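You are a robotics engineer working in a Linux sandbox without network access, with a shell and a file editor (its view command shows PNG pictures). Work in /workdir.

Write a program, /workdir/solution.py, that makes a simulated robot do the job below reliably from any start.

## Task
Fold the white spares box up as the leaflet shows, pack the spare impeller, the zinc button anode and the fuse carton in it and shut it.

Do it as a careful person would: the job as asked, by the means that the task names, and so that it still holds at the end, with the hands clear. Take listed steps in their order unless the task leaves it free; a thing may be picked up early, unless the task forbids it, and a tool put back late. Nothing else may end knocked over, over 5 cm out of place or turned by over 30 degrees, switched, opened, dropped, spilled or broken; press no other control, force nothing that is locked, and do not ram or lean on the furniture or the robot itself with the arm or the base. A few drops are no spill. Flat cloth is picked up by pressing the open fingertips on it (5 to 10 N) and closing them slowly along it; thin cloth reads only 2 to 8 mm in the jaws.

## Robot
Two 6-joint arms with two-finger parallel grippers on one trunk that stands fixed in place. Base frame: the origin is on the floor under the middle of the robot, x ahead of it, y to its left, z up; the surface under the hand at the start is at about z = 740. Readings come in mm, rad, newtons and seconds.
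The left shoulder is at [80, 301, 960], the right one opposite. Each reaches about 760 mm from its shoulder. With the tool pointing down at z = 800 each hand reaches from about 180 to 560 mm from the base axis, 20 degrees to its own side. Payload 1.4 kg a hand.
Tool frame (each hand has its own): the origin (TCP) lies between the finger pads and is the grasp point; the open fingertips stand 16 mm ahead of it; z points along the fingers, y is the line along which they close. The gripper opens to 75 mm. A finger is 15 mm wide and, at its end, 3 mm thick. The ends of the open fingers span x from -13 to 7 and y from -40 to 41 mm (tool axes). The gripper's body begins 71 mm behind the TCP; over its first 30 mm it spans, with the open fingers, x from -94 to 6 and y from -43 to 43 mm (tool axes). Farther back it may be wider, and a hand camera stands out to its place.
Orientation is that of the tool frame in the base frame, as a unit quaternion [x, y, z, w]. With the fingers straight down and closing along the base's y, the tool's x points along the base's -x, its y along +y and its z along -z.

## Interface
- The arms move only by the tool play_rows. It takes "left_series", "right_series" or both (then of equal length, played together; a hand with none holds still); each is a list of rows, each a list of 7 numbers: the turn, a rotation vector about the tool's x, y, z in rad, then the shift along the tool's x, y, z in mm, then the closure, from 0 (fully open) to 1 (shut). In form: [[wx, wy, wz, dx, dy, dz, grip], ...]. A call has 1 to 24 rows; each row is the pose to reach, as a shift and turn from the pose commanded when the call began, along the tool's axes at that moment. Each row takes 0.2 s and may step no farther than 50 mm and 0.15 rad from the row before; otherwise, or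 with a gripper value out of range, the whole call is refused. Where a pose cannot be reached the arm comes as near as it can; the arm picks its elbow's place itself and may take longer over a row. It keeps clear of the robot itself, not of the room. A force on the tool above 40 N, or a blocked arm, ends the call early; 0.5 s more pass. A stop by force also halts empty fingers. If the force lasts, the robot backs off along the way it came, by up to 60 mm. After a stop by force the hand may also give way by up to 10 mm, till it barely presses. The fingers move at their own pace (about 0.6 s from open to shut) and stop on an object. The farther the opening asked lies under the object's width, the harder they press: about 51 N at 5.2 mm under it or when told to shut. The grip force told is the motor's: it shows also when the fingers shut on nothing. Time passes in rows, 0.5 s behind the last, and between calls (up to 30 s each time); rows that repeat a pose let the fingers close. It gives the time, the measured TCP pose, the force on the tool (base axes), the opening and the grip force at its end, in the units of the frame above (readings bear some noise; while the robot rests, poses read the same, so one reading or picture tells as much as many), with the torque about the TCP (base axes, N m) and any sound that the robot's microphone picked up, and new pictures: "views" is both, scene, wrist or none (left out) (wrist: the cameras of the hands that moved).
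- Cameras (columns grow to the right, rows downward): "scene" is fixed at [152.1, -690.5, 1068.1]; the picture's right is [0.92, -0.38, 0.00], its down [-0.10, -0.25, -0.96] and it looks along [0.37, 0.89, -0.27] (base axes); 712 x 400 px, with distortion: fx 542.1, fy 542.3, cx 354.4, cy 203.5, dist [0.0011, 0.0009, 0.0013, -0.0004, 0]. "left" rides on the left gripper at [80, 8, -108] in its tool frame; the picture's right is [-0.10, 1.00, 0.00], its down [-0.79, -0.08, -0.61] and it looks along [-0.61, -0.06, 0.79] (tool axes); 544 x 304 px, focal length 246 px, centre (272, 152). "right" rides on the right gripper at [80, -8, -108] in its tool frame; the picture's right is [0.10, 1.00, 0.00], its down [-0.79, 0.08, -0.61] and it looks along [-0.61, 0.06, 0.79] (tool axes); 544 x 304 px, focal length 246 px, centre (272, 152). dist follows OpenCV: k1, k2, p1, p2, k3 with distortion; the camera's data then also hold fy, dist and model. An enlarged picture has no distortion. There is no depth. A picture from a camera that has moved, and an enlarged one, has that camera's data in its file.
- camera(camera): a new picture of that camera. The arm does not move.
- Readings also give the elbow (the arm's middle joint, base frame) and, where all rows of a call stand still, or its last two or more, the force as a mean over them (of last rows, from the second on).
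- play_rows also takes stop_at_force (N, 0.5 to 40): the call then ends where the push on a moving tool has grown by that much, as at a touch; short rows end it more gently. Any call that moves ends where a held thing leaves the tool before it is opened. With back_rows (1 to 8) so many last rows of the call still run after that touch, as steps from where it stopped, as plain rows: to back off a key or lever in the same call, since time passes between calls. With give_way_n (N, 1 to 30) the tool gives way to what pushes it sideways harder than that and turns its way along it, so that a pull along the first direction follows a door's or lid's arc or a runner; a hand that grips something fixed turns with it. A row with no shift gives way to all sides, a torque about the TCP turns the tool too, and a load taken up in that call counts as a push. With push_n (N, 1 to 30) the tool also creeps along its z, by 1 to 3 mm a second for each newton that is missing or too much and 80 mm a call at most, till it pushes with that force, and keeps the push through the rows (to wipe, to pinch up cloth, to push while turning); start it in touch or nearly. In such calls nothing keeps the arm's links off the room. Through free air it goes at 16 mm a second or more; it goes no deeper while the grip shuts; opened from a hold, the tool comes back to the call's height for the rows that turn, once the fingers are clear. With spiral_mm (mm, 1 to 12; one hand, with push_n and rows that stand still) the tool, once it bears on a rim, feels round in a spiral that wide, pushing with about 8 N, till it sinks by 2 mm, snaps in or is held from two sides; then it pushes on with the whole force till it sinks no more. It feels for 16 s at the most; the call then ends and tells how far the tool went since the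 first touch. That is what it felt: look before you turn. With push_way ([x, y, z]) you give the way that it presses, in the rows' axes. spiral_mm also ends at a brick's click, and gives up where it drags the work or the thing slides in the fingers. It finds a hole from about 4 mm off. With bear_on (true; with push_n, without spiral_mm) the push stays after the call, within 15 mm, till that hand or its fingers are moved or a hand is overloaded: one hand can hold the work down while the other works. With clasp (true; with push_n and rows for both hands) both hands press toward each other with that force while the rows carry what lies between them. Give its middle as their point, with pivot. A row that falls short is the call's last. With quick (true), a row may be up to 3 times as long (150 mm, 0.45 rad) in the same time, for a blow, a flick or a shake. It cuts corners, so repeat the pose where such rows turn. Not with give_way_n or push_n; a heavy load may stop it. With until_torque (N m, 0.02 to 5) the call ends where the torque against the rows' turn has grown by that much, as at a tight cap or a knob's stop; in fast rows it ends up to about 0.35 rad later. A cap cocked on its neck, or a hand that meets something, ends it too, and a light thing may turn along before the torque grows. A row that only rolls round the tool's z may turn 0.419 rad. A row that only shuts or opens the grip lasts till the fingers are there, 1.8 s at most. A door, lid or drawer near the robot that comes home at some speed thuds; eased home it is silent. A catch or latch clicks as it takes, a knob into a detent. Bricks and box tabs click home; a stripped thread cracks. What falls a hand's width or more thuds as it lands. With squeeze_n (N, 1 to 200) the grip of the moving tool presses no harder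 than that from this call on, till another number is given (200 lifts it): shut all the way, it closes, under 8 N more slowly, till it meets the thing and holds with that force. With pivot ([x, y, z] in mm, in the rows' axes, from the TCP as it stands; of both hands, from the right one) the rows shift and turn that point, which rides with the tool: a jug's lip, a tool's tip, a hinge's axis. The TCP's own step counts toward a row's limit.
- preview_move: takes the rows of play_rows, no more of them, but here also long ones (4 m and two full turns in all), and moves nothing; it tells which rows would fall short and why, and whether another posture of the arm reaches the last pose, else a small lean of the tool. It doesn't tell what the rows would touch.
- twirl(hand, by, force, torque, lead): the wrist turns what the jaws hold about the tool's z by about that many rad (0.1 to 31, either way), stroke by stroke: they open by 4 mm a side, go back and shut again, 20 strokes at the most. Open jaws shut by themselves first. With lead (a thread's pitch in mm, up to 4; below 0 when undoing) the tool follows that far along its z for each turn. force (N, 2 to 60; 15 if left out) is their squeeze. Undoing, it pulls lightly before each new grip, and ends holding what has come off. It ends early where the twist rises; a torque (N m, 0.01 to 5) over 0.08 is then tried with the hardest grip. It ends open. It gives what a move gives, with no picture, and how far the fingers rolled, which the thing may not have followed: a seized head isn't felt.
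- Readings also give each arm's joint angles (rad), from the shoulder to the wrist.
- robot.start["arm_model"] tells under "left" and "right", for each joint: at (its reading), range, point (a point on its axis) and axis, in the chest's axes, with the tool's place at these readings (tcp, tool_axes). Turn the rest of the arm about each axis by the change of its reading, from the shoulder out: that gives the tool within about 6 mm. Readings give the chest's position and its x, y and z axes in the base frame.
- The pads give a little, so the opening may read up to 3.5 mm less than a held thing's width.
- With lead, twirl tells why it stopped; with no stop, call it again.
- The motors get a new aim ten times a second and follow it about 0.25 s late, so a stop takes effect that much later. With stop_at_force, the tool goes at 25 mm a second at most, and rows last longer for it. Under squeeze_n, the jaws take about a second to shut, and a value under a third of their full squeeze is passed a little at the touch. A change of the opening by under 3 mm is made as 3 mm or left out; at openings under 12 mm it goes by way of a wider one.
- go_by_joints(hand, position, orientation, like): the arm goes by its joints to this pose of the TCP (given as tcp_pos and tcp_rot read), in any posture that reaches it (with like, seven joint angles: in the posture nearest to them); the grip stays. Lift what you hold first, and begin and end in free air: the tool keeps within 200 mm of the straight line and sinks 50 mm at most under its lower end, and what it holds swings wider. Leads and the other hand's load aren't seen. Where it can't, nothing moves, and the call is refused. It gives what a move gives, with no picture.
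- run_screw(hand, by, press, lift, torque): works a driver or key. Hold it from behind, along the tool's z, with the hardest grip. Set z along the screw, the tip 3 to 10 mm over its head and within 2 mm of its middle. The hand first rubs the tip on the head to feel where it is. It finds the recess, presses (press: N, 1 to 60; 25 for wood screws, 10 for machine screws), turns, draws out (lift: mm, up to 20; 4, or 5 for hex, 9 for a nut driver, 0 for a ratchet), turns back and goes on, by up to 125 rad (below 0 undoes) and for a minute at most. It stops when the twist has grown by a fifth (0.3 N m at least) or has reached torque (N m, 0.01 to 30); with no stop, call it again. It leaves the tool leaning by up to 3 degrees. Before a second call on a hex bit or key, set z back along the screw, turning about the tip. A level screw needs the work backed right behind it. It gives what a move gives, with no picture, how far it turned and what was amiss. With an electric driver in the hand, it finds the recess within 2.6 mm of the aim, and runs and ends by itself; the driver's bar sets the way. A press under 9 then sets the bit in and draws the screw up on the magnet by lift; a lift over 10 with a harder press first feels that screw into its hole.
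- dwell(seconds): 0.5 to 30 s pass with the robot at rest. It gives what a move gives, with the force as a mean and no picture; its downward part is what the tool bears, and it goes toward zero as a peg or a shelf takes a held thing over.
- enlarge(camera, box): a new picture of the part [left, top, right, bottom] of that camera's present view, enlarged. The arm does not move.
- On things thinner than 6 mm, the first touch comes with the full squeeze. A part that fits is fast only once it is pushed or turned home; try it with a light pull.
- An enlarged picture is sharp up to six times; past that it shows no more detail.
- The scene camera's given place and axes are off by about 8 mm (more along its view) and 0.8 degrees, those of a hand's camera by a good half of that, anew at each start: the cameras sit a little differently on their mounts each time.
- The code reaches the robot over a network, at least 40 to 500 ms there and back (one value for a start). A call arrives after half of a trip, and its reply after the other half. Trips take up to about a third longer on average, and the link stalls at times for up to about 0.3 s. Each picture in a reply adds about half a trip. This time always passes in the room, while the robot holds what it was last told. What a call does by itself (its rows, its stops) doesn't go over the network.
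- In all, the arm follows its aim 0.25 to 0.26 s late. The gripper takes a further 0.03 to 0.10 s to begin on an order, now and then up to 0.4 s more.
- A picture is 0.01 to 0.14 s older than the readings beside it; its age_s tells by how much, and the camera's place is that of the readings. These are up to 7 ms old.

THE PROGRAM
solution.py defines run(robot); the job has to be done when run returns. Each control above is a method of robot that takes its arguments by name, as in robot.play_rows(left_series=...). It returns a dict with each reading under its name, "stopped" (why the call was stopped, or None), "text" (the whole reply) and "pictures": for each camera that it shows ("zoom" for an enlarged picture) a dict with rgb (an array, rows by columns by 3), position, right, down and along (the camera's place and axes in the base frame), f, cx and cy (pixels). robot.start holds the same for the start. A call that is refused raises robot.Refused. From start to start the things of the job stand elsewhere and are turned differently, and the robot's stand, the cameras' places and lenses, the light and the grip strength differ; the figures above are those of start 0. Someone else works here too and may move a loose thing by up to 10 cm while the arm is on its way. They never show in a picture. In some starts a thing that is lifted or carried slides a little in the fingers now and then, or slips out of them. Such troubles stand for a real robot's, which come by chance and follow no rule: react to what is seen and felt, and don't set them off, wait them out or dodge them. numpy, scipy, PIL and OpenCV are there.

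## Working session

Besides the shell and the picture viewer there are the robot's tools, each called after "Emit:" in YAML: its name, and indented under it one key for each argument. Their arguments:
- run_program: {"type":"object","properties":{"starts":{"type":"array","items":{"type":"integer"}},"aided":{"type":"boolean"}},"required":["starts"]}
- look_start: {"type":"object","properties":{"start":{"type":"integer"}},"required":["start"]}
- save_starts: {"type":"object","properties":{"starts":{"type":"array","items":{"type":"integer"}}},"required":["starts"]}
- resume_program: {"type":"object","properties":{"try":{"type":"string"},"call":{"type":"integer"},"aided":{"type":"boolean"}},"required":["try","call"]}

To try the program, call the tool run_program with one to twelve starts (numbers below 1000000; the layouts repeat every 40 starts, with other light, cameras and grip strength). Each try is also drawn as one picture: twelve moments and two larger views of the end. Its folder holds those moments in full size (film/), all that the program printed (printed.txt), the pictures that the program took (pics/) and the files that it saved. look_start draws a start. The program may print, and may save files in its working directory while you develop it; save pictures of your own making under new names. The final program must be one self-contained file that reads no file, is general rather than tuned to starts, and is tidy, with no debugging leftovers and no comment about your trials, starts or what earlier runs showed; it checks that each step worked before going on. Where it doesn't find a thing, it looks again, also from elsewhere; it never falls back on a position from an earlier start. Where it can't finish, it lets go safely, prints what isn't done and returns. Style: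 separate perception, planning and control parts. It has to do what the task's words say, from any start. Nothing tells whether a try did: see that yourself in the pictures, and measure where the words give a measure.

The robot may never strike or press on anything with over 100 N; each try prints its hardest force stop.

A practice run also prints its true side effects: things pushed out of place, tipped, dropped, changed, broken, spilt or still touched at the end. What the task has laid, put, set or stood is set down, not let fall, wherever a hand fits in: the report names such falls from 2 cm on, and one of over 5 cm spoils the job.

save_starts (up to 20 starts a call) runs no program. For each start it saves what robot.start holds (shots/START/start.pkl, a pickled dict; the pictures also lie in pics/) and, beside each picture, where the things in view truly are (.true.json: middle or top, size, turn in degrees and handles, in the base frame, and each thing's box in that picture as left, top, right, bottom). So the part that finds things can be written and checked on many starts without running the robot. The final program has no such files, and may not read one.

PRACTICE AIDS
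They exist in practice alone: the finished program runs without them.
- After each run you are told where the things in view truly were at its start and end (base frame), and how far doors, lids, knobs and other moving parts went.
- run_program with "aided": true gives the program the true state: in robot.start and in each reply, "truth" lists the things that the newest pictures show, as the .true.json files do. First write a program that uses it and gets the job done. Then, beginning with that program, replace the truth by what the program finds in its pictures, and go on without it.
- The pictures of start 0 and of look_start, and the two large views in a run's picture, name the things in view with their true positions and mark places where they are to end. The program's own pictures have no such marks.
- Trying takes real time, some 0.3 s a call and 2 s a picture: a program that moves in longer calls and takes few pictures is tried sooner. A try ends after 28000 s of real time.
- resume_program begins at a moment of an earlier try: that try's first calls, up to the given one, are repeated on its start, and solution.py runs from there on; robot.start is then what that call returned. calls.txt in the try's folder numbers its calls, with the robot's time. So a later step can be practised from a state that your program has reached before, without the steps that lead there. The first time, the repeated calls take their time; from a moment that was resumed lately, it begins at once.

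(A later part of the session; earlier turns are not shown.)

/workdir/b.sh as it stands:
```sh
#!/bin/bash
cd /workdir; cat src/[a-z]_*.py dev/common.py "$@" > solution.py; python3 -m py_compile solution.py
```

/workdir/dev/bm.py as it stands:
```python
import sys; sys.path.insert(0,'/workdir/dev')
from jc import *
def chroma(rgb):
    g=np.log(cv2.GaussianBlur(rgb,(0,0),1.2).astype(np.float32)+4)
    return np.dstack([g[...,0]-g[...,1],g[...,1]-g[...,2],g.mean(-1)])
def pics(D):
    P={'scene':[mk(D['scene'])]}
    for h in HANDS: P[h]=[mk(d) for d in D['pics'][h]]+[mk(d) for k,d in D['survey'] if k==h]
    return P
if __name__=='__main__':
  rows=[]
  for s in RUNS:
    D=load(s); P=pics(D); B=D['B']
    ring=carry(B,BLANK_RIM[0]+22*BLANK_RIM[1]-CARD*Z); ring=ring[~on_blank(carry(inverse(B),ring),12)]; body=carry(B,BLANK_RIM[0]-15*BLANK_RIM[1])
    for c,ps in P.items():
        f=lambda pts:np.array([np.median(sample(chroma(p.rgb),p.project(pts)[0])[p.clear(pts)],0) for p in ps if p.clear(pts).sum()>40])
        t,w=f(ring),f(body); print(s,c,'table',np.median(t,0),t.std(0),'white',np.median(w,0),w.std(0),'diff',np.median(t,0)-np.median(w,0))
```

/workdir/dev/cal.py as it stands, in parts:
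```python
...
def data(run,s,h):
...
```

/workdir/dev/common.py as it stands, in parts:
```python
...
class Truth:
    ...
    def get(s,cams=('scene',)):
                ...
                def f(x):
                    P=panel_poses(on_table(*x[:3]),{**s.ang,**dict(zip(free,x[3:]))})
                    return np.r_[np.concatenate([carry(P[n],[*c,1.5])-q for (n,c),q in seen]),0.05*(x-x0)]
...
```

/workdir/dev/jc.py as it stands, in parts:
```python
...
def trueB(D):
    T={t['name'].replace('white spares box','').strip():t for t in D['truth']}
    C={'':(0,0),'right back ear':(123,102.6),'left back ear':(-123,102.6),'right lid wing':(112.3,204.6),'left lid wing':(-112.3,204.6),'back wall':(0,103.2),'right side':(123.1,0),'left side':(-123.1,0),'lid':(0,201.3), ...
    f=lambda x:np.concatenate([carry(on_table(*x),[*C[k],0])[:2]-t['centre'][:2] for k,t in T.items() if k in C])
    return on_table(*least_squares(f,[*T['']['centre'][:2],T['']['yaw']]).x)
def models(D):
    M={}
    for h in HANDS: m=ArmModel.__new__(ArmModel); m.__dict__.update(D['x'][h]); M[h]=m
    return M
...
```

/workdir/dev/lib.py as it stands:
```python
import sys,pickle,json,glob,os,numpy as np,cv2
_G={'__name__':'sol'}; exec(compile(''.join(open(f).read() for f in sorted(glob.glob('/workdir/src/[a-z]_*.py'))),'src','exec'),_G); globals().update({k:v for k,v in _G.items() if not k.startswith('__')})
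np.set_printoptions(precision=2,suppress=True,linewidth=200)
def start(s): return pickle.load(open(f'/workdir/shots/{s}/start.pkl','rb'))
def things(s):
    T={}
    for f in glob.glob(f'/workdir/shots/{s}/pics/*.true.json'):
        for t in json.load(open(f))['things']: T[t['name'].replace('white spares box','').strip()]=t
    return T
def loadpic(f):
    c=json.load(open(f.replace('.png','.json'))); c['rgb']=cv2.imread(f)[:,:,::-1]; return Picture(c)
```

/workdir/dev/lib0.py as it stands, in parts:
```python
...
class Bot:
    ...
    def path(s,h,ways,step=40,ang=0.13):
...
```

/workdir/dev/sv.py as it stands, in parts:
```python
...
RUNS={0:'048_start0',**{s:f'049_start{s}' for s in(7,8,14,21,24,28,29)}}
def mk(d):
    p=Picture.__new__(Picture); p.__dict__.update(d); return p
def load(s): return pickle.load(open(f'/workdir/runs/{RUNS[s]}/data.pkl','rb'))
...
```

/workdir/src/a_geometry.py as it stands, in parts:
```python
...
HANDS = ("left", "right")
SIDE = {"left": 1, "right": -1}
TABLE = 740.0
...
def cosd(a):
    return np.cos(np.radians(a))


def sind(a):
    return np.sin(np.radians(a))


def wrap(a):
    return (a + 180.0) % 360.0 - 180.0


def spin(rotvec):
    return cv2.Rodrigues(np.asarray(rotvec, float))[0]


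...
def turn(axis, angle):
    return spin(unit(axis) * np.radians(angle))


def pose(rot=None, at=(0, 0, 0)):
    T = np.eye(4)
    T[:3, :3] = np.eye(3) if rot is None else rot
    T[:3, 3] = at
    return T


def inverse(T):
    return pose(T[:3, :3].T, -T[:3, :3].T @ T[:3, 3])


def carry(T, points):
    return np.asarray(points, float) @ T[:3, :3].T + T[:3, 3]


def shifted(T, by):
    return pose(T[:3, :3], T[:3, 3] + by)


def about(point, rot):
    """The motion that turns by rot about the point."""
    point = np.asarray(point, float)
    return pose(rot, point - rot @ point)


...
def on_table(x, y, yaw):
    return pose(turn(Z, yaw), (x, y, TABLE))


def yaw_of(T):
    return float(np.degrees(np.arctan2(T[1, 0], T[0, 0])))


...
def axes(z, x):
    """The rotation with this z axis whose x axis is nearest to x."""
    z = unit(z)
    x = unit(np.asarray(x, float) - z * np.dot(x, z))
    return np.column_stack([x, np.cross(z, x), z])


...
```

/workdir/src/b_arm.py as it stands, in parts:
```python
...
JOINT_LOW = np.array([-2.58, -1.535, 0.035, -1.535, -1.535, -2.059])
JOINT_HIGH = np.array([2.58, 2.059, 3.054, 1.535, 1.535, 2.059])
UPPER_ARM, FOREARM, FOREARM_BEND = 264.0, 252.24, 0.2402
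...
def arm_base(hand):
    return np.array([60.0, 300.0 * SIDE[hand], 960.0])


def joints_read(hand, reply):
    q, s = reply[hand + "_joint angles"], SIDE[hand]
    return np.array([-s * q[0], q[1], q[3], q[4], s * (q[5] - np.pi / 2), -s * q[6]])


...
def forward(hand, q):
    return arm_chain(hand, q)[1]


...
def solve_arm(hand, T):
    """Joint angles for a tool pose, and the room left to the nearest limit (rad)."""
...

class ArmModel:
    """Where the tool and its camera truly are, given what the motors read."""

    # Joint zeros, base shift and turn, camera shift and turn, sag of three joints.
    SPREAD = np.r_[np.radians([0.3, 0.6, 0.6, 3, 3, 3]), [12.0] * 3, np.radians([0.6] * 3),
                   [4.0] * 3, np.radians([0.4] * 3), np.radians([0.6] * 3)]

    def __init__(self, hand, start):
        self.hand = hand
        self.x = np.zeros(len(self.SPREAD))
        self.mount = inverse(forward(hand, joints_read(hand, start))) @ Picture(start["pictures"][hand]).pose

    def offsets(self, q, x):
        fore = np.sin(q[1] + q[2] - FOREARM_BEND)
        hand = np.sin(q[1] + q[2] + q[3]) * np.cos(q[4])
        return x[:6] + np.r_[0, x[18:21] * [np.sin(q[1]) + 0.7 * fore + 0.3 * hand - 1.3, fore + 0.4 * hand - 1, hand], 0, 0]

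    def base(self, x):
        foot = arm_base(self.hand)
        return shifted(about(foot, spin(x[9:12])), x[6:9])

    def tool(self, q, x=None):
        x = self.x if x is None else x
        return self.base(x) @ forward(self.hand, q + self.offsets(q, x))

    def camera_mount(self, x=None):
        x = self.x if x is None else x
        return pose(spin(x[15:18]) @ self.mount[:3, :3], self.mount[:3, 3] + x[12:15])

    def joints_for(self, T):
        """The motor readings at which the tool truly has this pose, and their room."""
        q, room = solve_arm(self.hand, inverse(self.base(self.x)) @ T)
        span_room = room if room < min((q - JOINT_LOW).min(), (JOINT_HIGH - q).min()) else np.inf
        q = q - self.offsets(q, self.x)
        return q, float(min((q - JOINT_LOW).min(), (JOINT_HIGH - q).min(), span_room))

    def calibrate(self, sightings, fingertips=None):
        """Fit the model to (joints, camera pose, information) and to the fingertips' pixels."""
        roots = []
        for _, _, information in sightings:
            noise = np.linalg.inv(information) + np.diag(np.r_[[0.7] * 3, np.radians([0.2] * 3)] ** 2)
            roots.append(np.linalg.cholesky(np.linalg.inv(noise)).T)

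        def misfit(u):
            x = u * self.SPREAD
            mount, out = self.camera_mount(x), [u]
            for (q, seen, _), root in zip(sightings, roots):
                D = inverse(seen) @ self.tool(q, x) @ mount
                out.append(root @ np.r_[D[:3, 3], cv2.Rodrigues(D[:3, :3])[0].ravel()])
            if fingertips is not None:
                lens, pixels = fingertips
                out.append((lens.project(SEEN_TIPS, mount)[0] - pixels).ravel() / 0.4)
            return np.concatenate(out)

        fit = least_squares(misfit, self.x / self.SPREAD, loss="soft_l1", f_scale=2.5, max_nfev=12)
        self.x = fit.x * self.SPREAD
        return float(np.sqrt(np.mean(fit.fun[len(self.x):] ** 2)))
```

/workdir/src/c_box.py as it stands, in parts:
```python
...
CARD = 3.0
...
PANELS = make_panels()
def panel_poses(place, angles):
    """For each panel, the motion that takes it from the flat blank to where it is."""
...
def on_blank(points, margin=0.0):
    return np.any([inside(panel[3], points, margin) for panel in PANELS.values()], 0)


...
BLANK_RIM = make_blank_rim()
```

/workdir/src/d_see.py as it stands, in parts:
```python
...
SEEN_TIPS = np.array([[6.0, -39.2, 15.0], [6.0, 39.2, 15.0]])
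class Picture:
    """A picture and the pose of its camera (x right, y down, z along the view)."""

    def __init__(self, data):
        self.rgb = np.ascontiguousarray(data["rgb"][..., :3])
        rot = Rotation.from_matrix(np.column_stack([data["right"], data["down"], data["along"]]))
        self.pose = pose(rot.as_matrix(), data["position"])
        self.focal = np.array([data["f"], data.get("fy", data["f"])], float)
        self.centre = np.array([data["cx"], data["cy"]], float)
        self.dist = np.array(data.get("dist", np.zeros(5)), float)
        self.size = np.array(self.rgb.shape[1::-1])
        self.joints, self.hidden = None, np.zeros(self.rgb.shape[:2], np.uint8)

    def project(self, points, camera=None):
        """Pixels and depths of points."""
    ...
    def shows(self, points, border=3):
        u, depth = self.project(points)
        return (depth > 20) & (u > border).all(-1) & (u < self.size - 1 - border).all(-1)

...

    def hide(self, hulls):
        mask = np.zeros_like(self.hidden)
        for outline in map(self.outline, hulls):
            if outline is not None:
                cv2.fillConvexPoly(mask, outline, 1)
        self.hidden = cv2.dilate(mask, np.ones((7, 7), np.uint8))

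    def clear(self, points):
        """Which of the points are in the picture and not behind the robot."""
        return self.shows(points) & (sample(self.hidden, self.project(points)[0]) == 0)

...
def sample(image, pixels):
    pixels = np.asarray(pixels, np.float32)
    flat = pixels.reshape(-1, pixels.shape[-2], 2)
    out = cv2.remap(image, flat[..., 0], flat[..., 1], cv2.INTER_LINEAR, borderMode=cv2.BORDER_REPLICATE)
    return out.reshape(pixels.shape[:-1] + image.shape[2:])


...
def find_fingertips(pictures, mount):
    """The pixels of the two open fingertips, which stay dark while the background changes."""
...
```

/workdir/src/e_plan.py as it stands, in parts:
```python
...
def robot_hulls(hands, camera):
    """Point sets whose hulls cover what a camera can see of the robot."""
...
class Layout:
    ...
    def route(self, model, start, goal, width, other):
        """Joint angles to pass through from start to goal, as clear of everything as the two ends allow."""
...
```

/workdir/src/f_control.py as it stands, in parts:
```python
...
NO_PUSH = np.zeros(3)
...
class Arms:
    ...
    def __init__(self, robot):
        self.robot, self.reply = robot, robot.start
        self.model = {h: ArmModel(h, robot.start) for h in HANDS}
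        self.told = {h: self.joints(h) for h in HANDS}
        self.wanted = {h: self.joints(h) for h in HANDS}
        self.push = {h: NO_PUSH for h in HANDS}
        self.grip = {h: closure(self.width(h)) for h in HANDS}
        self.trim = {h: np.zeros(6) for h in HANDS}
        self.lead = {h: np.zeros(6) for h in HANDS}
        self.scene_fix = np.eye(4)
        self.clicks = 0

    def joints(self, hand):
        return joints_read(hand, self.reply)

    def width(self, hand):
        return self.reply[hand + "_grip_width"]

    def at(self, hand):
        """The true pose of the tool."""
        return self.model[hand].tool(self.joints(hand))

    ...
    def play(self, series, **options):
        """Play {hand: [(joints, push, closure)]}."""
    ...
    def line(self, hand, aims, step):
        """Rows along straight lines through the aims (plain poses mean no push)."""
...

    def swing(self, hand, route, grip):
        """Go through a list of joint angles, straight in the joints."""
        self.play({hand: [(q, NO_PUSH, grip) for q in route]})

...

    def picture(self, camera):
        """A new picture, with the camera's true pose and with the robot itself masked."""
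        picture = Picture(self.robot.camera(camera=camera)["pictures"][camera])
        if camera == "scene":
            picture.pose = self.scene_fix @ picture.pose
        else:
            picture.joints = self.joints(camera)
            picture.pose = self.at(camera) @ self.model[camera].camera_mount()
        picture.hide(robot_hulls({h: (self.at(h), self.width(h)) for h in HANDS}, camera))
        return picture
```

View /workdir/tmp.png

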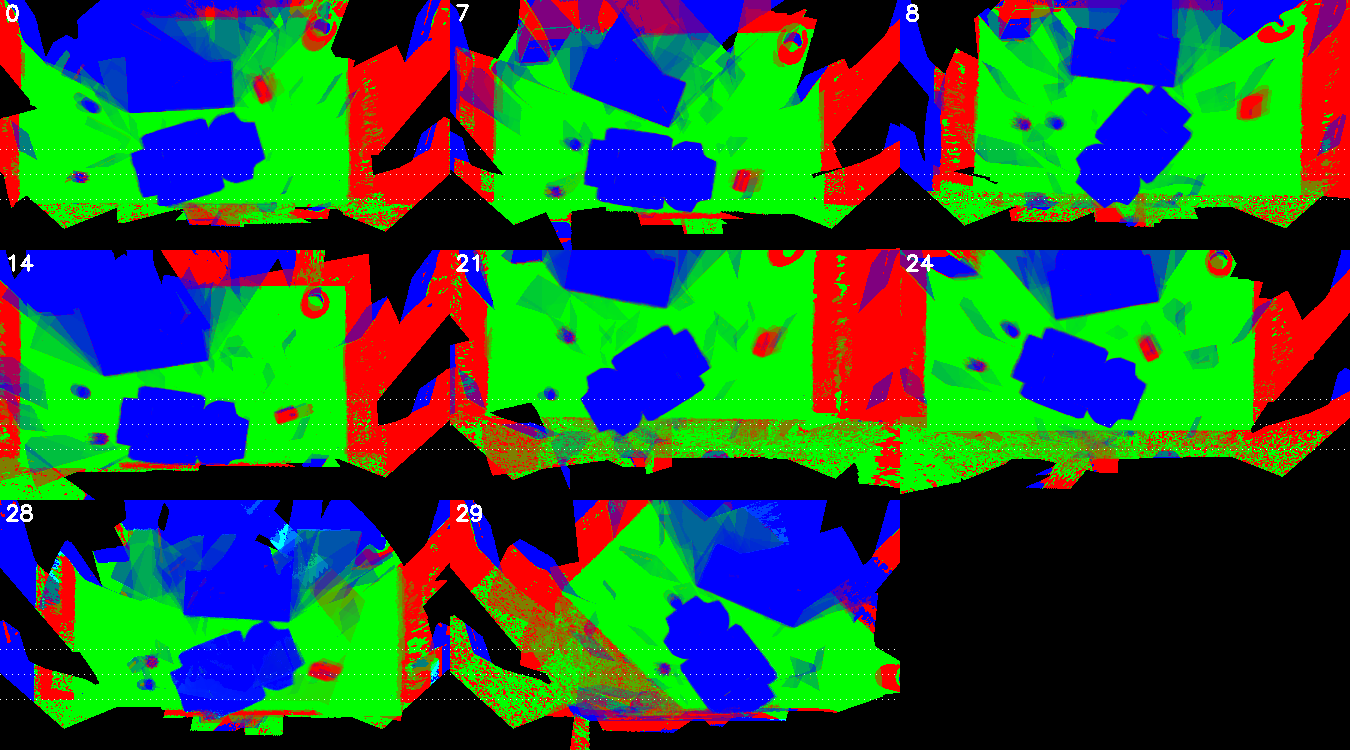

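```bash
cd /workdir && python3 - <<'E'
p='src/b_arm.py'; s=open(p).read()
a=s.index('class ArmModel:')
s=s[:a]+'''class ArmModel:
    """Where the tool and its camera truly are, given what the motors read."""

    # Joint zeros, base shift and turn, camera shift and turn, sag of three joints.
    SPREAD = np.r_[np.radians([0.3, 0.5, 0.5, 2.5, 2.5, 2.5]), 8, 4, 2.5, np.radians([0.4, 0.4, 0.5]),
                   [5.0] * 3, np.radians([0.4] * 3), np.radians([0.5] * 3)]

    def __init__(self, hand, start):
        self.hand = hand
        self.usual = np.zeros(len(self.SPREAD))
        self.usual[[2, 9, 10, 20]] = np.radians([0.3, 0.45 * SIDE[hand], -0.4, 0.8])
        self.x = self.usual.copy()
        self.mount = inverse(forward(hand, joints_read(hand, start))) @ Picture(start["pictures"][hand], hand).pose

    def offsets(self, q, x):
        fore = np.sin(q[1] + q[2] - FOREARM_BEND)
        hand = np.sin(q[1] + q[2] + q[3]) * np.cos(q[4])
        return x[:6] + np.r_[0, x[18:21] * [np.sin(q[1]) + 0.7 * fore + 0.3 * hand - 1.3, fore + 0.4 * hand - 1, hand], 0, 0]

    def base(self, x):
        foot = arm_base(self.hand)
        return shifted(about(foot, spin(x[9:12])), x[6:9])

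    def tool(self, q, x=None):
        x = self.x if x is None else x
        return self.base(x) @ forward(self.hand, q + self.offsets(q, x))

    def camera_mount(self, x=None):
        x = self.x if x is None else x
        return pose(spin(x[15:18]) @ self.mount[:3, :3], self.mount[:3, 3] + x[12:15])

    def joints_for(self, T):
        """The motor readings at which the tool truly has this pose, and their room."""
        q, room = solve_arm(self.hand, inverse(self.base(self.x)) @ T)
        span_room = room if room < min((q - JOINT_LOW).min(), (JOINT_HIGH - q).min()) else np.inf
        q = q - self.offsets(q, self.x)
        return q, float(min((q - JOINT_LOW).min(), (JOINT_HIGH - q).min(), span_room))


class Calibration:
    """Fits both arms' models, and the places where the flat blank has lain, to sightings of the blank."""

    def __init__(self, models):
        self.models, self.fingertips = models, {}
        self.sightings = {hand: [] for hand in HANDS}
        self.guesses, self.shifts = [], []

    def new_place(self, guess):
        self.guesses.append(np.array([*guess[:2, 3], yaw_of(guess)]))
        self.shifts.append(np.zeros(3))

    def place(self, index=-1, shifts=None):
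        shifts = self.shifts if shifts is None else shifts
        return on_table(*(self.guesses[index] + shifts[index] * (14, 14, 1.2)))

    def add(self, hand, q, camera, information):
        """Take in a camera's pose in the frame of the blank at its latest place."""
        noise = np.linalg.inv(information) + np.diag(np.r_[[0.5] * 3, np.radians([0.15] * 3)] ** 2)
        self.sightings[hand].append((q, camera, np.linalg.cholesky(np.linalg.inv(noise)).T, len(self.guesses) - 1))

    def misfit(self, hand, u, shifts):
        model = self.models[hand]
        x = model.usual + u * model.SPREAD
        mount, out = model.camera_mount(x), [u]
        places = [self.place(i, shifts) for i in range(len(shifts))]
        for q, camera, root, index in self.sightings[hand]:
            D = inverse(places[index] @ camera) @ model.tool(q, x) @ mount
            out.append(root @ np.r_[D[:3, 3], cv2.Rodrigues(D[:3, :3])[0].ravel()])
        if self.fingertips.get(hand):
            lens, pixels = self.fingertips[hand]
            out.append((lens.project(SEEN_TIPS, mount)[0] - pixels).ravel() / 0.4)
        return np.concatenate(out)

    def solve(self, rounds=3):
        """Refit everything; returns the remaining misfit in units of its noise."""
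        n = len(ArmModel.SPREAD)
        u = np.concatenate([(m.x - m.usual) / m.SPREAD for m in map(self.models.get, HANDS)] + self.shifts)
        for _ in range(rounds):
            shared = np.arange(2 * n, len(u))
            H, g, left = np.zeros((len(u), len(u))), np.zeros(len(u)), []
            H[shared, shared], g[shared] = 1.0, u[shared]
            for k, hand in enumerate(HANDS):
                own = np.r_[k * n + np.arange(n), shared]
                r, *moved = (self.misfit(hand, w[:n], w[n:].reshape(-1, 3))
                             for w in u[own] + np.vstack([np.zeros(len(own)), 1e-4 * np.eye(len(own))]))
                J, weight = (np.array(moved) - r).T / 1e-4, 1 / np.sqrt(1 + (r / 2.5) ** 2)
                H[np.ix_(own, own)] += J.T @ (J * weight[:, None])
                g[own] += J.T @ (weight * r)
                left += list(r[n:])
            u = u - np.linalg.solve(H, g)
        for k, model in enumerate(map(self.models.get, HANDS)):
            model.x = model.usual + u[k * n:(k + 1) * n] * model.SPREAD
        self.shifts = list(u[2 * n:].reshape(-1, 3))
        return float(np.sqrt(np.mean(np.square(left))))


'''
open(p,'w').write(s)

p='src/d_see.py'; s=open(p).read()
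s=s.replace('''    def __init__(self, data):
        self.rgb = np.ascontiguousarray(data["rgb"][..., :3])''','''    def __init__(self, data, camera):
        self.camera, self.rgb = camera, np.ascontiguousarray(data["rgb"][..., :3])''')
open(p,'w').write(s)

p='src/f_control.py'; s=open(p).read()
a=s.index('    def picture(self, camera):')
s=s[:a]+'''    def picture(self, camera):
        """A new picture, with the robot itself masked."""
        picture = Picture(self.robot.camera(camera=camera)["pictures"][camera], camera)
        if camera != "scene":
            picture.joints = solve_arm(camera, picture.pose @ inverse(self.model[camera].mount))[0]
        self.situate(picture)
        picture.hide(robot_hulls({h: (self.at(h), self.width(h)) for h in HANDS}, camera))
        return picture

    def situate(self, picture):
        """Give a picture the true pose of its camera, as well as that is known now."""
        if picture.camera == "scene":
            picture.pose = picture.pose if self.scene_pose is None else self.scene_pose
        else:
            model = self.model[picture.camera]
            picture.pose = model.tool(picture.joints) @ model.camera_mount()


'''
s=s.replace("self.scene_fix = np.eye(4)","self.scene_pose = None")
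s=s.replace("self.play({hand: [(q, NO_PUSH, grip) for q in route]})","self.play({hand: [(q, NO_PUSH, grip) for q in route + route[-1:] * still]})").replace("def swing(self, hand, route, grip):","def swing(self, hand, route, grip, still=3):").replace('"""Go through a list of joint angles, straight in the joints."""','"""Go through a list of joint angles, straight in the joints, and come to rest."""')
open(p,'w').write(s)
E
sed -i "s/return Picture(c)/return Picture(c,os.path.basename(f)[4:-4])/" dev/lib.py
cat > dev/jc2.py <<'E'
import sys; sys.path.insert(0,'/workdir/dev')
from jc import *
for s in RUNS:
    D=load(s); Bt=trueB(D); M={h:ArmModel(h,start(s)) for h in HANDS}; C=Calibration(M); C.new_place(D['B'])
    for h in HANDS:
        fs=[f for f in sorted(glob.glob(f'/workdir/runs/{RUNS[s]}/pics/*_{h}.png')) if not os.path.basename(f).startswith('000')]
        Q=[solve_arm(h,loadpic(f).pose@inverse(M[h].mount))[0] for f in fs]
        for q,c,i in D['S'][h]: C.add(h,min(Q,key=lambda k:np.abs(k-q).sum()),inverse(D['B'])@c,i)
        C.fingertips[h]=find_fingertips([mk(d) for d in D['pics'][h]],M[h].mount)
    t=time.time(); r=C.solve(5); f=lambda B:np.r_[(B-Bt)[:2,3],wrap(yaw_of(B)-yaw_of(Bt))].round(1)
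    print(s,round(r,2),f(D['B']),f(C.place()),round(time.time()-t,2),[((M[h].x-M[h].usual)/M[h].SPREAD)[[1,2,6,7,8,9,10,11,18,19,20]].round(1) for h in HANDS])
E
python3 dev/jc2.py
```

```text
0 0.8 [ 8.1  7.2 -0. ] [ 4.4 -0.6 -0.3] 0.22 [array([ 0.2,  0.3, -0.8,  0.2,  0.4, -0.1, -0.6,  0.4,  1.2,  0.1,  0.2]), array([ 0.2, -0.1,  1. , -0.1, -0.3,  0.5,  0.2, -0.9,  0.8,  0. ,  0.4])]
7 0.97 [-8.7 13.3 -0.3] [-6.2  1.7  0.1] 0.23 [array([ 0.3,  0.1, -0.2,  0.4, -0. , -0.5,  0.1,  0. ,  0.3, -0.1, -0.2]), array([ 0.6, -0.1,  0.1, -0.2, -0.7, -0.4, -1. , -0.1, -0.2,  0.6,  0.6])]
8 0.8 [-5.9 -5.7 -0.8] [1.6 3.  0.3] 0.23 [array([ 0.2,  0.4,  0.1, -0.4, -0.3,  0. , -0.9, -0.7,  0.6,  0.4,  0.4]), array([ 0.4, -0.5, -0.5,  0.2, -0.2,  0.1, -0.5,  0.3,  0.9,  0.2, -1.1])]
14 0.65 [-9.  14.8 -0.3] [-3.1  4.5  0.4] 0.24 [array([ 0.3, -0.6, -1.5, -0.8,  0.8, -0.1,  0.7, -0.7,  0.4,  0.8,  1.1]), array([ 0.7,  0.2,  1.1,  1.1, -0.5,  0.3, -0. , -0.2,  1. ,  1. ,  0.2])]
21 0.83 [-0.8  0.5 -0.6] [2.2 2.4 0.3] 0.22 [array([ 0.1, -0. , -0.3,  0.4,  0.2, -0.1,  0. ,  0.1,  0.1, -0.1,  0.4]), array([ 0. ,  0.5,  0.2, -0.5,  0.1, -1.1, -0.8, -0.6,  0.3,  0.4,  0.1])]
24 0.87 [ -2.1 -10.1   0.1] [ 1.9 -2.5 -0.2] 0.23 [array([ 0.1, -0.2, -0.5, -0.2,  0.4, -0.4,  0.3,  0.3,  0.4,  0.1,  0.9]), array([-0.1, -0.1,  0.3,  0. ,  0.6, -0.7,  0.7, -0.6,  0.5,  0.1,  0.3])]
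28 0.84 [ 4.2 -3.3 -0.5] [-2.5  0.7 -0. ] 0.24 [array([ 0.7,  0.5, -0.2, -0.4,  0.2, -0.1, -0.9, -0.1,  0.8,  0.4,  0.7]), array([ 0.5,  0.9,  0.5,  0.3, -0.1,  0.2, -0.9, -0.3,  0.3, -0.6,  0.2])]
29 0.62 [17.9  2.1  1.2] [-5.5  1.6  0.2] 0.23 [array([ 0. ,  0.1,  0.2,  0.1, -0.6,  0.2, -0.3, -0.1,  0.5,  0.5, -0.3]), array([-0.2,  0.3,  0.8, -0.1, -0.5, -0.5,  0.7,  0.5,  0.5, -0. ,  0.3])]
```

```bash
cd /workdir && python3 - <<'E'
p='src/b_arm.py'; s=open(p).read()
s=s.replace("self.usual[[2, 9, 10, 20]] = np.radians([0.3, 0.45 * SIDE[hand], -0.4, 0.8])","self.usual[[1, 2, 9, 10, 18, 19, 20]] = np.radians([0.15, 0.35, 0.45 * SIDE[hand], -0.45, 0.3, 0.15, 0.95])")
open(p,'w').write(s)
p='src/d_see.py'; s=open(p).read()
s=s.replace("np.ones((7, 7), np.uint8))","np.ones((9, 9), np.uint8))")
open(p,'w').write(s)
E
cat > src/d_see2.py <<'E'

def log_colour(rgb):
    """For each pixel: red against green, green against blue, and brightness, all as logarithms."""
    g = np.log(cv2.GaussianBlur(rgb, (0, 0), 0.9).astype(np.float32) + 4)
    return np.dstack([g[..., 0] - g[..., 1], g[..., 1] - g[..., 2], g.mean(-1)])


class Palette:
    """How one camera renders the white card and the table, learnt from pictures of the flat blank."""

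    def __init__(self, pictures, place):
        rim, outward = BLANK_RIM
        around = rim + 22 * outward - CARD * Z

        def colour(points):
            points = carry(place, points)
            return np.median(np.vstack([sample(log_colour(p.rgb), p.project(points)[0])[p.shows(points)] for p in pictures]), 0)

        self.white, self.table = colour(rim - 15 * outward), colour(around[~on_blank(around, 12)])

    def classes(self, rgb):
        """Which pixels look like the table, neutral, dark, mid grey and yellow."""
        colour = log_colour(rgb)
        red, yellow = np.moveaxis((colour - self.white)[..., :2], -1, 0)
        warm = (red + yellow) / (self.table - self.white)[:2].sum()
        hue = cv2.GaussianBlur(yellow - red - warm * ((self.table - self.white) @ (-1, 1, 0)), (0, 0), 1.5)
        level = colour[..., 2] - self.table[2]
        neutral = (np.abs(warm) < 0.45) & (np.abs(hue) < 0.2)
        return {"table": (warm > 0.55) & (warm < 1.6) & (np.abs(hue) < 0.06) & (level > -1.0), "bare": np.abs(hue) < 0.03,
                "neutral": neutral, "dark": level < -0.75, "grey": neutral & (level > -0.75) & (level < 0.4),
                "yellow": (yellow > 0.45) & (hue > 0.3)}


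class Bench:
    """A plan of the table, from the votes of many pictures."""

    CELL, LOW, SHAPE = 5.0, np.array([-50.0, -900.0]), (220, 360)

    def __init__(self):
        self.grid = np.stack(np.meshgrid(*map(np.arange, self.SHAPE), indexing="ij"), -1) * self.CELL + self.LOW
        self.points = np.concatenate([self.grid, np.full(self.SHAPE + (1,), TABLE)], -1)
        self.votes = {name: np.zeros(self.SHAPE, np.float32) for name in ("all", "table", "neutral", "card")}

    def add(self, picture, classes, blank):
        rays = self.points - picture.pose[:3, 3]
        steep = -rays[..., 2] / np.linalg.norm(rays, axis=-1)
        weight = picture.clear(self.points) * (steep > 0.2) * steep
        card = on_blank(carry(inverse(blank), self.points), 8)
        pixels = picture.project(self.points)[0]
        self.votes["all"] += weight * ~card
        self.votes["card"] += weight * card
        for name, image in (("table", classes["table"] & classes["bare"]), ("neutral", classes["neutral"])):
            self.votes[name] += weight * ~card * sample(image.astype(np.float32), pixels)

    def share(self, name):
        return self.votes[name] / (self.votes["all"] + 0.2)

    def leaflet(self):
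        """The middle of the leaflet's foot, with x pointing to its back."""
        half = LEAFLET_SIZE[0] / 2
        x, y = np.meshgrid(*[np.arange(-50, 51) * self.CELL] * 2, indexing="ij")
        body = ((x > 0) & (x < 90) & (np.abs(y) < half)).astype(np.float32)
        around = ((x > -35) & (x < 25) & (np.abs(y) < half + 35)) * (1 - body)
        table, neutral = self.share("table"), self.share("neutral")
        found = []
        for yaw in range(-80, 81, 2):
            M = cv2.getRotationMatrix2D((50, 50), yaw, 1)
            score = sum(cv2.filter2D(image, -1, cv2.warpAffine(kernel.astype(np.float32), M, (101, 101)), borderType=cv2.BORDER_CONSTANT)
                        for image, kernel in ((neutral - 3 * table, body), (2 * table - neutral, around)))
            score[np.hypot(*np.moveaxis(self.grid, -1, 0)) < 380] = -np.inf
            i = np.unravel_index(score.argmax(), score.shape)
            found.append((float(score[i]) / body.sum(), *self.grid[i], yaw))
        score, x, y, yaw = max(found)
        return on_table(x, y, yaw) if score > 0.5 else None

    def outline(self, blank):
        """The table as a rectangle: its turn, and its limits (near, right, left) along the turned axes."""
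        seen = self.votes["all"] / (self.votes["all"] + 0.2)
        evidence = self.share("table") + self.share("neutral") - 0.72 * seen + 0.05 * (self.votes["card"] > 0)
        evidence = cv2.blur(evidence, (3, 3)) * (np.linalg.norm(self.grid - blank[:2, 3], axis=-1) < 750)
        self.evidence = evidence

        def limit(along, within, start):
            bins = np.clip((along[within] - start) / self.CELL, -1, 199).astype(int) + 1
            sums = np.cumsum(np.bincount(bins, evidence[within], 201))
            return sums[1:].max(), start + self.CELL * (sums[1:].argmax() + 1)

        found = []
        for yaw in range(-60, 61, 3):
            x, y = np.moveaxis(self.grid @ turn(Z, yaw)[:2, :2], -1, 0)
            x0, y0 = blank[:2, 3] @ turn(Z, yaw)[:2, :2]
            score, near = limit(-x, np.abs(y - y0) < 380, -x0 + 60)
            within = (x > -near + 20) & (x < -near + 400)
            found.append((score, yaw, -near, -limit(-y, within, -y0 + 150)[1], limit(y, within, y0 + 150)[1]))
        return max(found)[1:]


LEAFLET_SIZE, LEAFLET_LEAN = (420.0, 297.0), 30.0


def drum(foot, top, height):
    return np.array([(r * cosd(a), r * sind(a), z) for r, z in ((foot, 0), (top, height)) for a in range(0, 360, 15)])


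# name: (its hull standing on the origin, colour that marks it)
SPARES = {"carton": (np.array(list(itertools.product((-37.5, 37.5), (-22.5, 22.5), (0, 20)))), "yellow"),
          "impeller": (drum(24, 24, 22), "dark"),
          "anode": (drum(24, 20, 20), "grey")}


def box_hulls(place, angles):
    return [carry(P, [(*corner, z) for corner in PANELS[name][3] for z in (0, CARD)])
            for name, P in panel_poses(place, angles).items()]


def spot_spares(picture, classes, masked):
    """Where the spares seem to lie in a picture: {name: (score, place)}; masked pixels tell nothing."""
    cell, low = 4.0, np.array([60.0, -850.0])
    grid = np.stack(np.meshgrid(np.arange(200), np.arange(425), indexing="ij"), -1) * cell + low
    points = np.concatenate([grid, np.full(grid.shape[:2] + (1,), TABLE + 12)], -1)
    rays = points - picture.pose[:3, 3]
    pixels = picture.project(points)[0]
    seen = picture.shows(points) & (sample(masked, pixels) == 0) & (-rays[..., 2] > 0.3 * np.linalg.norm(rays, axis=-1))
    radius = np.hypot(*np.meshgrid(*[np.arange(-18, 19) * cell] * 2))

    def mean(image, inner, outer):
        kernel = ((radius >= inner) & (radius <= outer)).astype(np.float32)
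        return cv2.filter2D((image * seen).astype(np.float32), -1, kernel / kernel.sum(), borderType=cv2.BORDER_CONSTANT)

    plan = {name: sample(image.astype(np.float32), pixels) for name, image in classes.items()}
    other, found = 1 - plan["table"], {}
    for name, (_, colour) in SPARES.items():
        if name == "carton":
            score = np.minimum(2.5 * mean(plan[colour], 0, 30), mean(other, 0, 22)) - 2.5 * mean(other, 56, 70)
        else:
            score = mean(plan[colour], 0, 19) - 2.5 * mean(other, 42, 56)
        score -= 1.5 * np.maximum(0, 0.6 - mean(plan["table"], 44, 66))
        i = np.unravel_index(score.argmax(), score.shape)
        if score[i] > 0.45:
            found[name] = float(score[i]), on_table(*grid[i], 0)
    return found


def fit_spare(picture, classes, masked, name, place):
    """Fit a spare's hull to its blot on the table: (how well they agree, place)."""
    hull = SPARES[name][0]
    corners = picture.project(carry(place, drum(65, 65, 22)))[0]
    low, high = np.clip([corners.min(0), corners.max(0)], 0, picture.size).astype(int)
    window = np.s_[low[1]:high[1], low[0]:high[0]]
    zoom = 2
    blot = cv2.resize(((1 - 2.0 * classes["table"][window]) * (masked[window] == 0)).astype(np.float32), None, fx=zoom, fy=zoom)

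    def agreement(x):
        pixels = (picture.project(carry(on_table(*x), hull))[0] - low + 0.5) * zoom - 0.5
        shape = np.zeros(blot.shape, np.uint8)
        outline = cv2.convexHull(np.round(8 * pixels).astype(np.int32))
        cv2.fillConvexPoly(shape, outline, 1, shift=3)
        area = cv2.contourArea(outline) / 64
        edge = np.clip(cv2.distanceTransform(1 - shape, cv2.DIST_L2, 3) / (0.25 * np.sqrt(area)), 0, 1)
        return float((blot * (1 - edge)).sum() / area), float((blot * shape).sum() / area)

    turns = np.arange(0, 180, 12) if name == "carton" else [0]
    x = max((np.array([*place[:2, 3], yaw]) for yaw in turns), key=agreement)
    best = agreement(x)
    for step in (4, 2, 1, 0.5):
        for _ in range(5):
            trials = [x + s * step * e for e in np.diag([1, 1, 1.5])[:3 if name == "carton" else 2] for s in (1, -1)]
            score, trial = max(zip(map(agreement, trials), trials), key=lambda pair: pair[0])
            if score <= best:
                break
            best, x = score, trial
    return best[1], on_table(*x)

E
sed -i '/^LEAFLET_SIZE, LEAFLET_LEAN/d' src/e_plan.py
python3 - <<'E'
p='/workdir/src/d_see.py'; s=open(p).read()
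s=s.replace('''    def hide(self, hulls):
        mask = np.zeros_like(self.hidden)
        for outline in map(self.outline, hulls):
            if outline is not None:
                cv2.fillConvexPoly(mask, outline, 1)
        self.hidden = cv2.dilate(mask, np.ones((9, 9), np.uint8))
''','''    def covered(self, hulls, grow):
        """The pixels in and near these bodies."""
        mask = np.zeros_like(self.hidden)
        for outline in map(self.outline, hulls):
            if outline is not None:
                cv2.fillConvexPoly(mask, outline, 1)
        return cv2.dilate(mask, np.ones((2 * grow + 1,) * 2, np.uint8))
''')
open(p,'w').write(s)
p='/workdir/src/f_control.py'; s=open(p).read()
s=s.replace("picture.hide(robot_hulls({h: (self.at(h), self.width(h)) for h in HANDS}, camera))","picture.hidden = picture.covered(robot_hulls({h: (self.at(h), self.width(h)) for h in HANDS}, camera), 4)")
open(p,'w').write(s)
E
mv src/d_see2.py src/d_seeb.py; sed -i 's/src\/\[a-z\]_\*.py/src\/[a-z]_*.py/' b.sh; ls src
cat > dev/bm3.py <<'E'
import sys; sys.path.insert(0,'/workdir/dev')
from bm import *
NM={'carton':'fuse carton','impeller':'spare impeller','anode':'zinc button anode'}
ims=[]
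for s in RUNS:
    D=load(s); P=pics(D); B=D['B']; b=Bench(); W=inverse(trueB(D)@inverse(B)); T={t['name']:t for t in D['truth']}; res={n:[] for n in NM}; t0=time.time()
    for c,ps in P.items():
        pal=Palette(ps[2:10] or ps,B)
        for p in (ps if c=='scene' else ps[2:]):
            k=pal.classes(p.rgb); b.add(p,k,B); m=p.hidden|p.covered(box_hulls(B,{}),2)
            for n,(sc,pl) in spot_spares(p,k,m).items():
                a,pl2=fit_spare(p,k,m,n,pl); t=T.get(NM[n]); 
                res[n].append(f"{sc:.2f}/{a:.2f}:"+(f"{np.linalg.norm(pl2[:2,3]-carry(W,t['centre'])[:2]):.0f}" if t else str(pl2[:2,3].round()))+(f"<{wrap(2*(yaw_of(pl2)-t['yaw']))/2:.0f}" if n=='carton' and t else ''))
    L=b.leaflet(); o=b.outline(B); print(s,L[:2,3],round(yaw_of(L)),np.round(o),round(time.time()-t0,1))
    for n in res: print('   ',n,*res[n])
    im=np.dstack([b.share('neutral'),b.share('table'),np.clip(-b.evidence,0,1)])*255; im=np.ascontiguousarray(im.clip(0,255).astype(np.uint8))
    px=lambda q:tuple(((np.array(q)[:2]-b.LOW)/b.CELL)[::-1].round().astype(int).tolist())
    cv2.line(im,px(carry(L,[0,210,0])),px(carry(L,[0,-210,0])),(255,255,255)); R=turn(Z,o[0])
    cv2.polylines(im,[np.array([px(R@[x,y,0]) for x,y in((o[1]+600,o[2]),(o[1],o[2]),(o[1],o[3]),(o[1]+600,o[3]))])],False,(255,255,255))
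    ims.append(im[::-1,::-1])
ims.append(ims[0]*0); cv2.imwrite('/workdir/tmp.png',np.vstack([np.hstack(ims[i:i+3]) for i in(0,3,6)]))
E
python3 dev/bm3.py
```

```text
a_geometry.py
b_arm.py
c_box.py
d_see.py
d_seeb.py
e_plan.py
f_control.py
g_job.py
0 [555. 170.] 4 [   0.  187. -489.  806.] 5.1
    carton 0.69/0.88:6<16 0.76/0.20:5<-54 0.81/0.39:15<-73 0.52/0.91:5<-29 0.89/0.98:10<0 0.94/0.89:3<8 0.67/0.64:286<-37 0.99/0.93:8<-14
    impeller 0.89/0.39:20 0.64/0.11:13
    anode 0.66/0.32:11 0.98/0.72:3 0.94/0.61:4 0.48/0.64:696 0.98/0.55:17 0.91/0.55:8 0.54/0.80:799
7 [560. 220.] -22 [ -54. -425.  200.  825.] 4.9
    carton 0.48/0.63:28<-76 0.72/1.00:10<17 1.00/0.62:11<14 1.00/0.97:10<1 1.00/0.99:3<-1
    impeller 0.87/0.36:7 0.85/0.48:4 0.87/0.45:13
    anode 1.00/0.55:10 0.61/0.99:533 0.85/0.48:406 0.70/0.37:12 0.83/0.44:7 0.74/0.53:14 0.56/1.01:626 0.85/0.44:12 0.98/0.59:15 0.60/0.78:564 0.65/0.41:707 0.65/0.91:466
8 [670.  10.] -6 [   0.  221. -694.  591.] 4.5
    carton 0.60/1.04:3<16 0.99/0.56:17<-55 0.85/0.48:16<-68
    impeller 0.83/0.41:5 0.70/0.95:871 0.64/0.87:871 0.79/0.38:11 0.88/0.16:11 0.93/0.38:3 0.92/0.36:11 0.52/0.41:23 0.93/0.24:10
    anode 0.93/0.68:9 0.64/0.28:516 0.66/0.37:16 0.90/0.51:10 0.91/0.43:10 0.79/0.35:12 0.98/0.69:11 0.96/0.56:9 0.98/0.70:8 0.98/0.75:4 0.53/0.38:249
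14 [520. 275.] 8 [   3.  159. -496.  794.] 4.7
    carton 1.00/1.02:4<6 0.67/0.83:16<-3 1.00/0.91:6<-8 0.61/0.17:431<82 0.69/0.43:436<-38 1.00/0.99:1<-2
    impeller 0.81/0.24:9 0.89/0.41:14 0.46/0.33:9 0.72/0.46:19 0.62/0.41:17 0.74/0.15:17
    anode 1.00/0.69:2 0.60/0.56:713 0.47/0.32:495 0.96/0.69:9 0.86/0.77:6 0.60/0.41:831 0.85/0.59:22 0.62/0.46:566 0.53/0.52:6 0.52/0.81:3 0.55/0.28:842 0.61/0.71:643
21 [800. 240.] -10 [   0.  328. -543.  732.] 4.5
    carton 0.75/0.99:5<-24 0.64/0.91:9<-20 1.00/0.82:3<-32 0.95/1.00:8<8 0.77/0.57:13<-10 0.87/0.88:7<3
    impeller 0.90/0.40:1 0.91/0.31:11 0.56/0.16:10 0.96/0.25:2 0.93/0.37:10 0.87/0.38:10
    anode 0.94/0.73:7 0.56/0.21:577 0.97/0.73:7 0.75/0.63:3 0.48/0.91:528 0.85/0.41:13 0.52/0.31:792 0.53/0.37:334
24 [750.  70.] 10 [  -3.  271. -485.  810.] 4.5
    carton 1.00/0.99:5<11 0.96/0.84:2<-20 1.00/0.92:6<10 0.58/0.23:5<70 0.54/0.10:23<34 1.00/0.89:3<-5 0.89/0.55:14<10 0.90/0.93:4<13 0.99/0.94:5<-3
    impeller 0.93/0.02:2 0.54/0.57:467 0.83/0.41:11 0.82/0.32:28 0.92/0.15:17 0.87/0.08:18 0.66/0.10:18
    anode 0.97/0.59:4 0.72/0.68:10 0.65/0.76:400 1.00/0.79:7 0.99/0.67:11 0.88/0.40:11 0.94/0.68:14 0.50/0.24:9 0.57/0.40:682
28 [520. -50.] -2 [  24.  167. -862.  438.] 4.5
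    carton 0.79/0.96:14<23 0.67/0.97:3<20 0.88/0.96:8<18 0.80/0.57:14<30 0.93/0.79:21<12 0.50/0.39:15<9 0.67/0.98:11<19 1.00/1.00:2<-6 1.00/0.61:6<-14
    impeller 0.56/0.06:646 0.71/0.51:5 0.56/0.47:5 0.86/0.47:15 0.50/-0.18:557
    anode 0.61/0.31:395 0.52/0.29:544 0.56/0.46:21 0.58/0.76:15
29 [ 565. -285.] -24 [ -33.  193. -669.  666.] 4.6
    carton
    impeller 0.95/0.49:27 0.50/0.16:16 0.52/0.50:9 0.53/0.47:7 0.56/0.39:10
    anode 0.75/0.41:9 0.57/0.26:567 0.52/0.68:141 0.46/0.71:268 0.99/0.73:6 0.52/0.63:12 0.71/0.77:547 0.52/0.70:14
```

View /workdir/tmp.png

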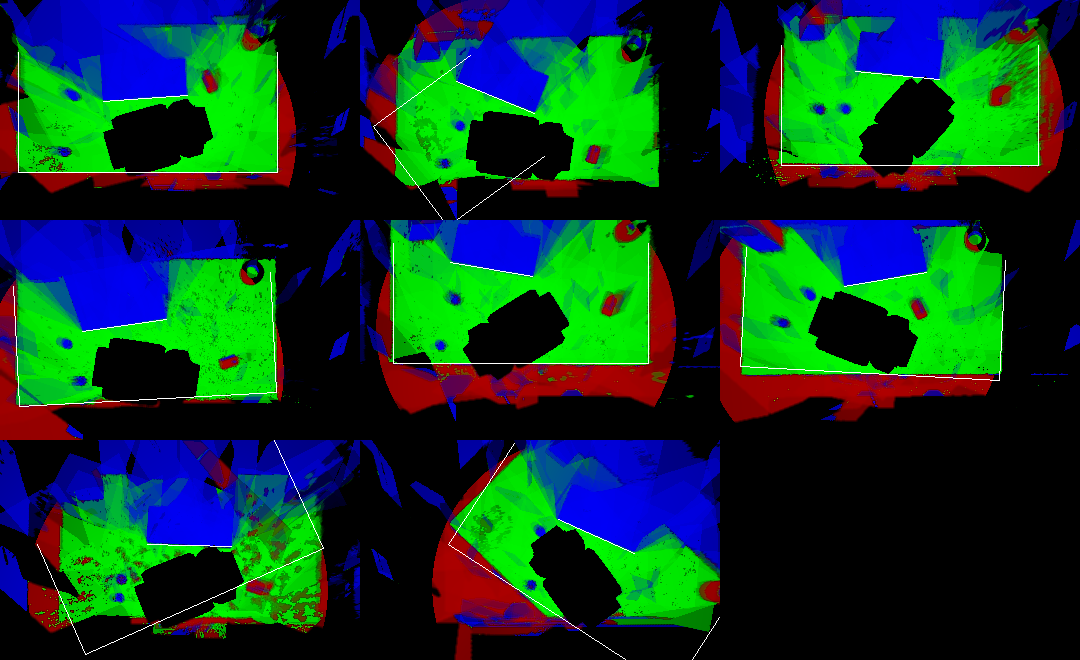

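```bash
cd /workdir && cat > dev/bm4.py <<'E'
import sys; sys.path.insert(0,'/workdir/dev')
from bm import *
NM={'carton':'fuse carton','impeller':'spare impeller','anode':'zinc button anode'}
rows=[]
for s in RUNS:
    D=load(s); P=pics(D); B=D['B']; W=inverse(trueB(D)@inverse(B)); T={t['name']:t for t in D['truth']}; row=[]
    for n in NM:
        if NM[n] not in T: row+=[np.zeros((120,360,3),np.uint8)]; continue
        t=T[NM[n]]; pl=W@on_table(*t['centre'][:2],t['yaw']); H=carry(pl,SPARES[n][0])
        c=[(p.project(pl[:3,3])[1],c,p) for c in HANDS for p in P[c][2:] if p.clear(H).all()]
        if not c: row+=[np.zeros((120,360,3),np.uint8)]; continue
        z,c,p=min(c,key=lambda k:k[0]); pal=Palette(P[c][2:10],B); k=pal.classes(p.rgb); u=p.project(pl[:3,3]+10*Z)[0]; r=55*246/z
        M=np.array([[60/r,0,60-u[0]*60/r],[0,60/r,60-u[1]*60/r]]); f=lambda im:cv2.warpAffine(im,M,(120,120))
        a=f(p.rgb); cv2.polylines(a,[cv2.convexHull((p.project(H)[0]@M[:,:2].T+M[:,2]).astype(np.int32))],True,(255,0,0))
        col=log_colour(p.rgb); warm=(col-pal.white)[...,:2].sum(-1)/(pal.table-pal.white)[:2].sum()
        row+=[a,f(np.dstack([k['yellow']*255,k['table']*160,k['grey']*255+k['dark']*110*~k['grey']]).astype(np.uint8)),f(np.dstack([np.clip(warm*128,0,255)]*3).astype(np.uint8))]
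    rows.append(np.hstack(row))
cv2.imwrite('/workdir/tmp.png',np.vstack(rows)[:,:,::-1])
E
python3 dev/bm4.py
```

```text
(no output)
```

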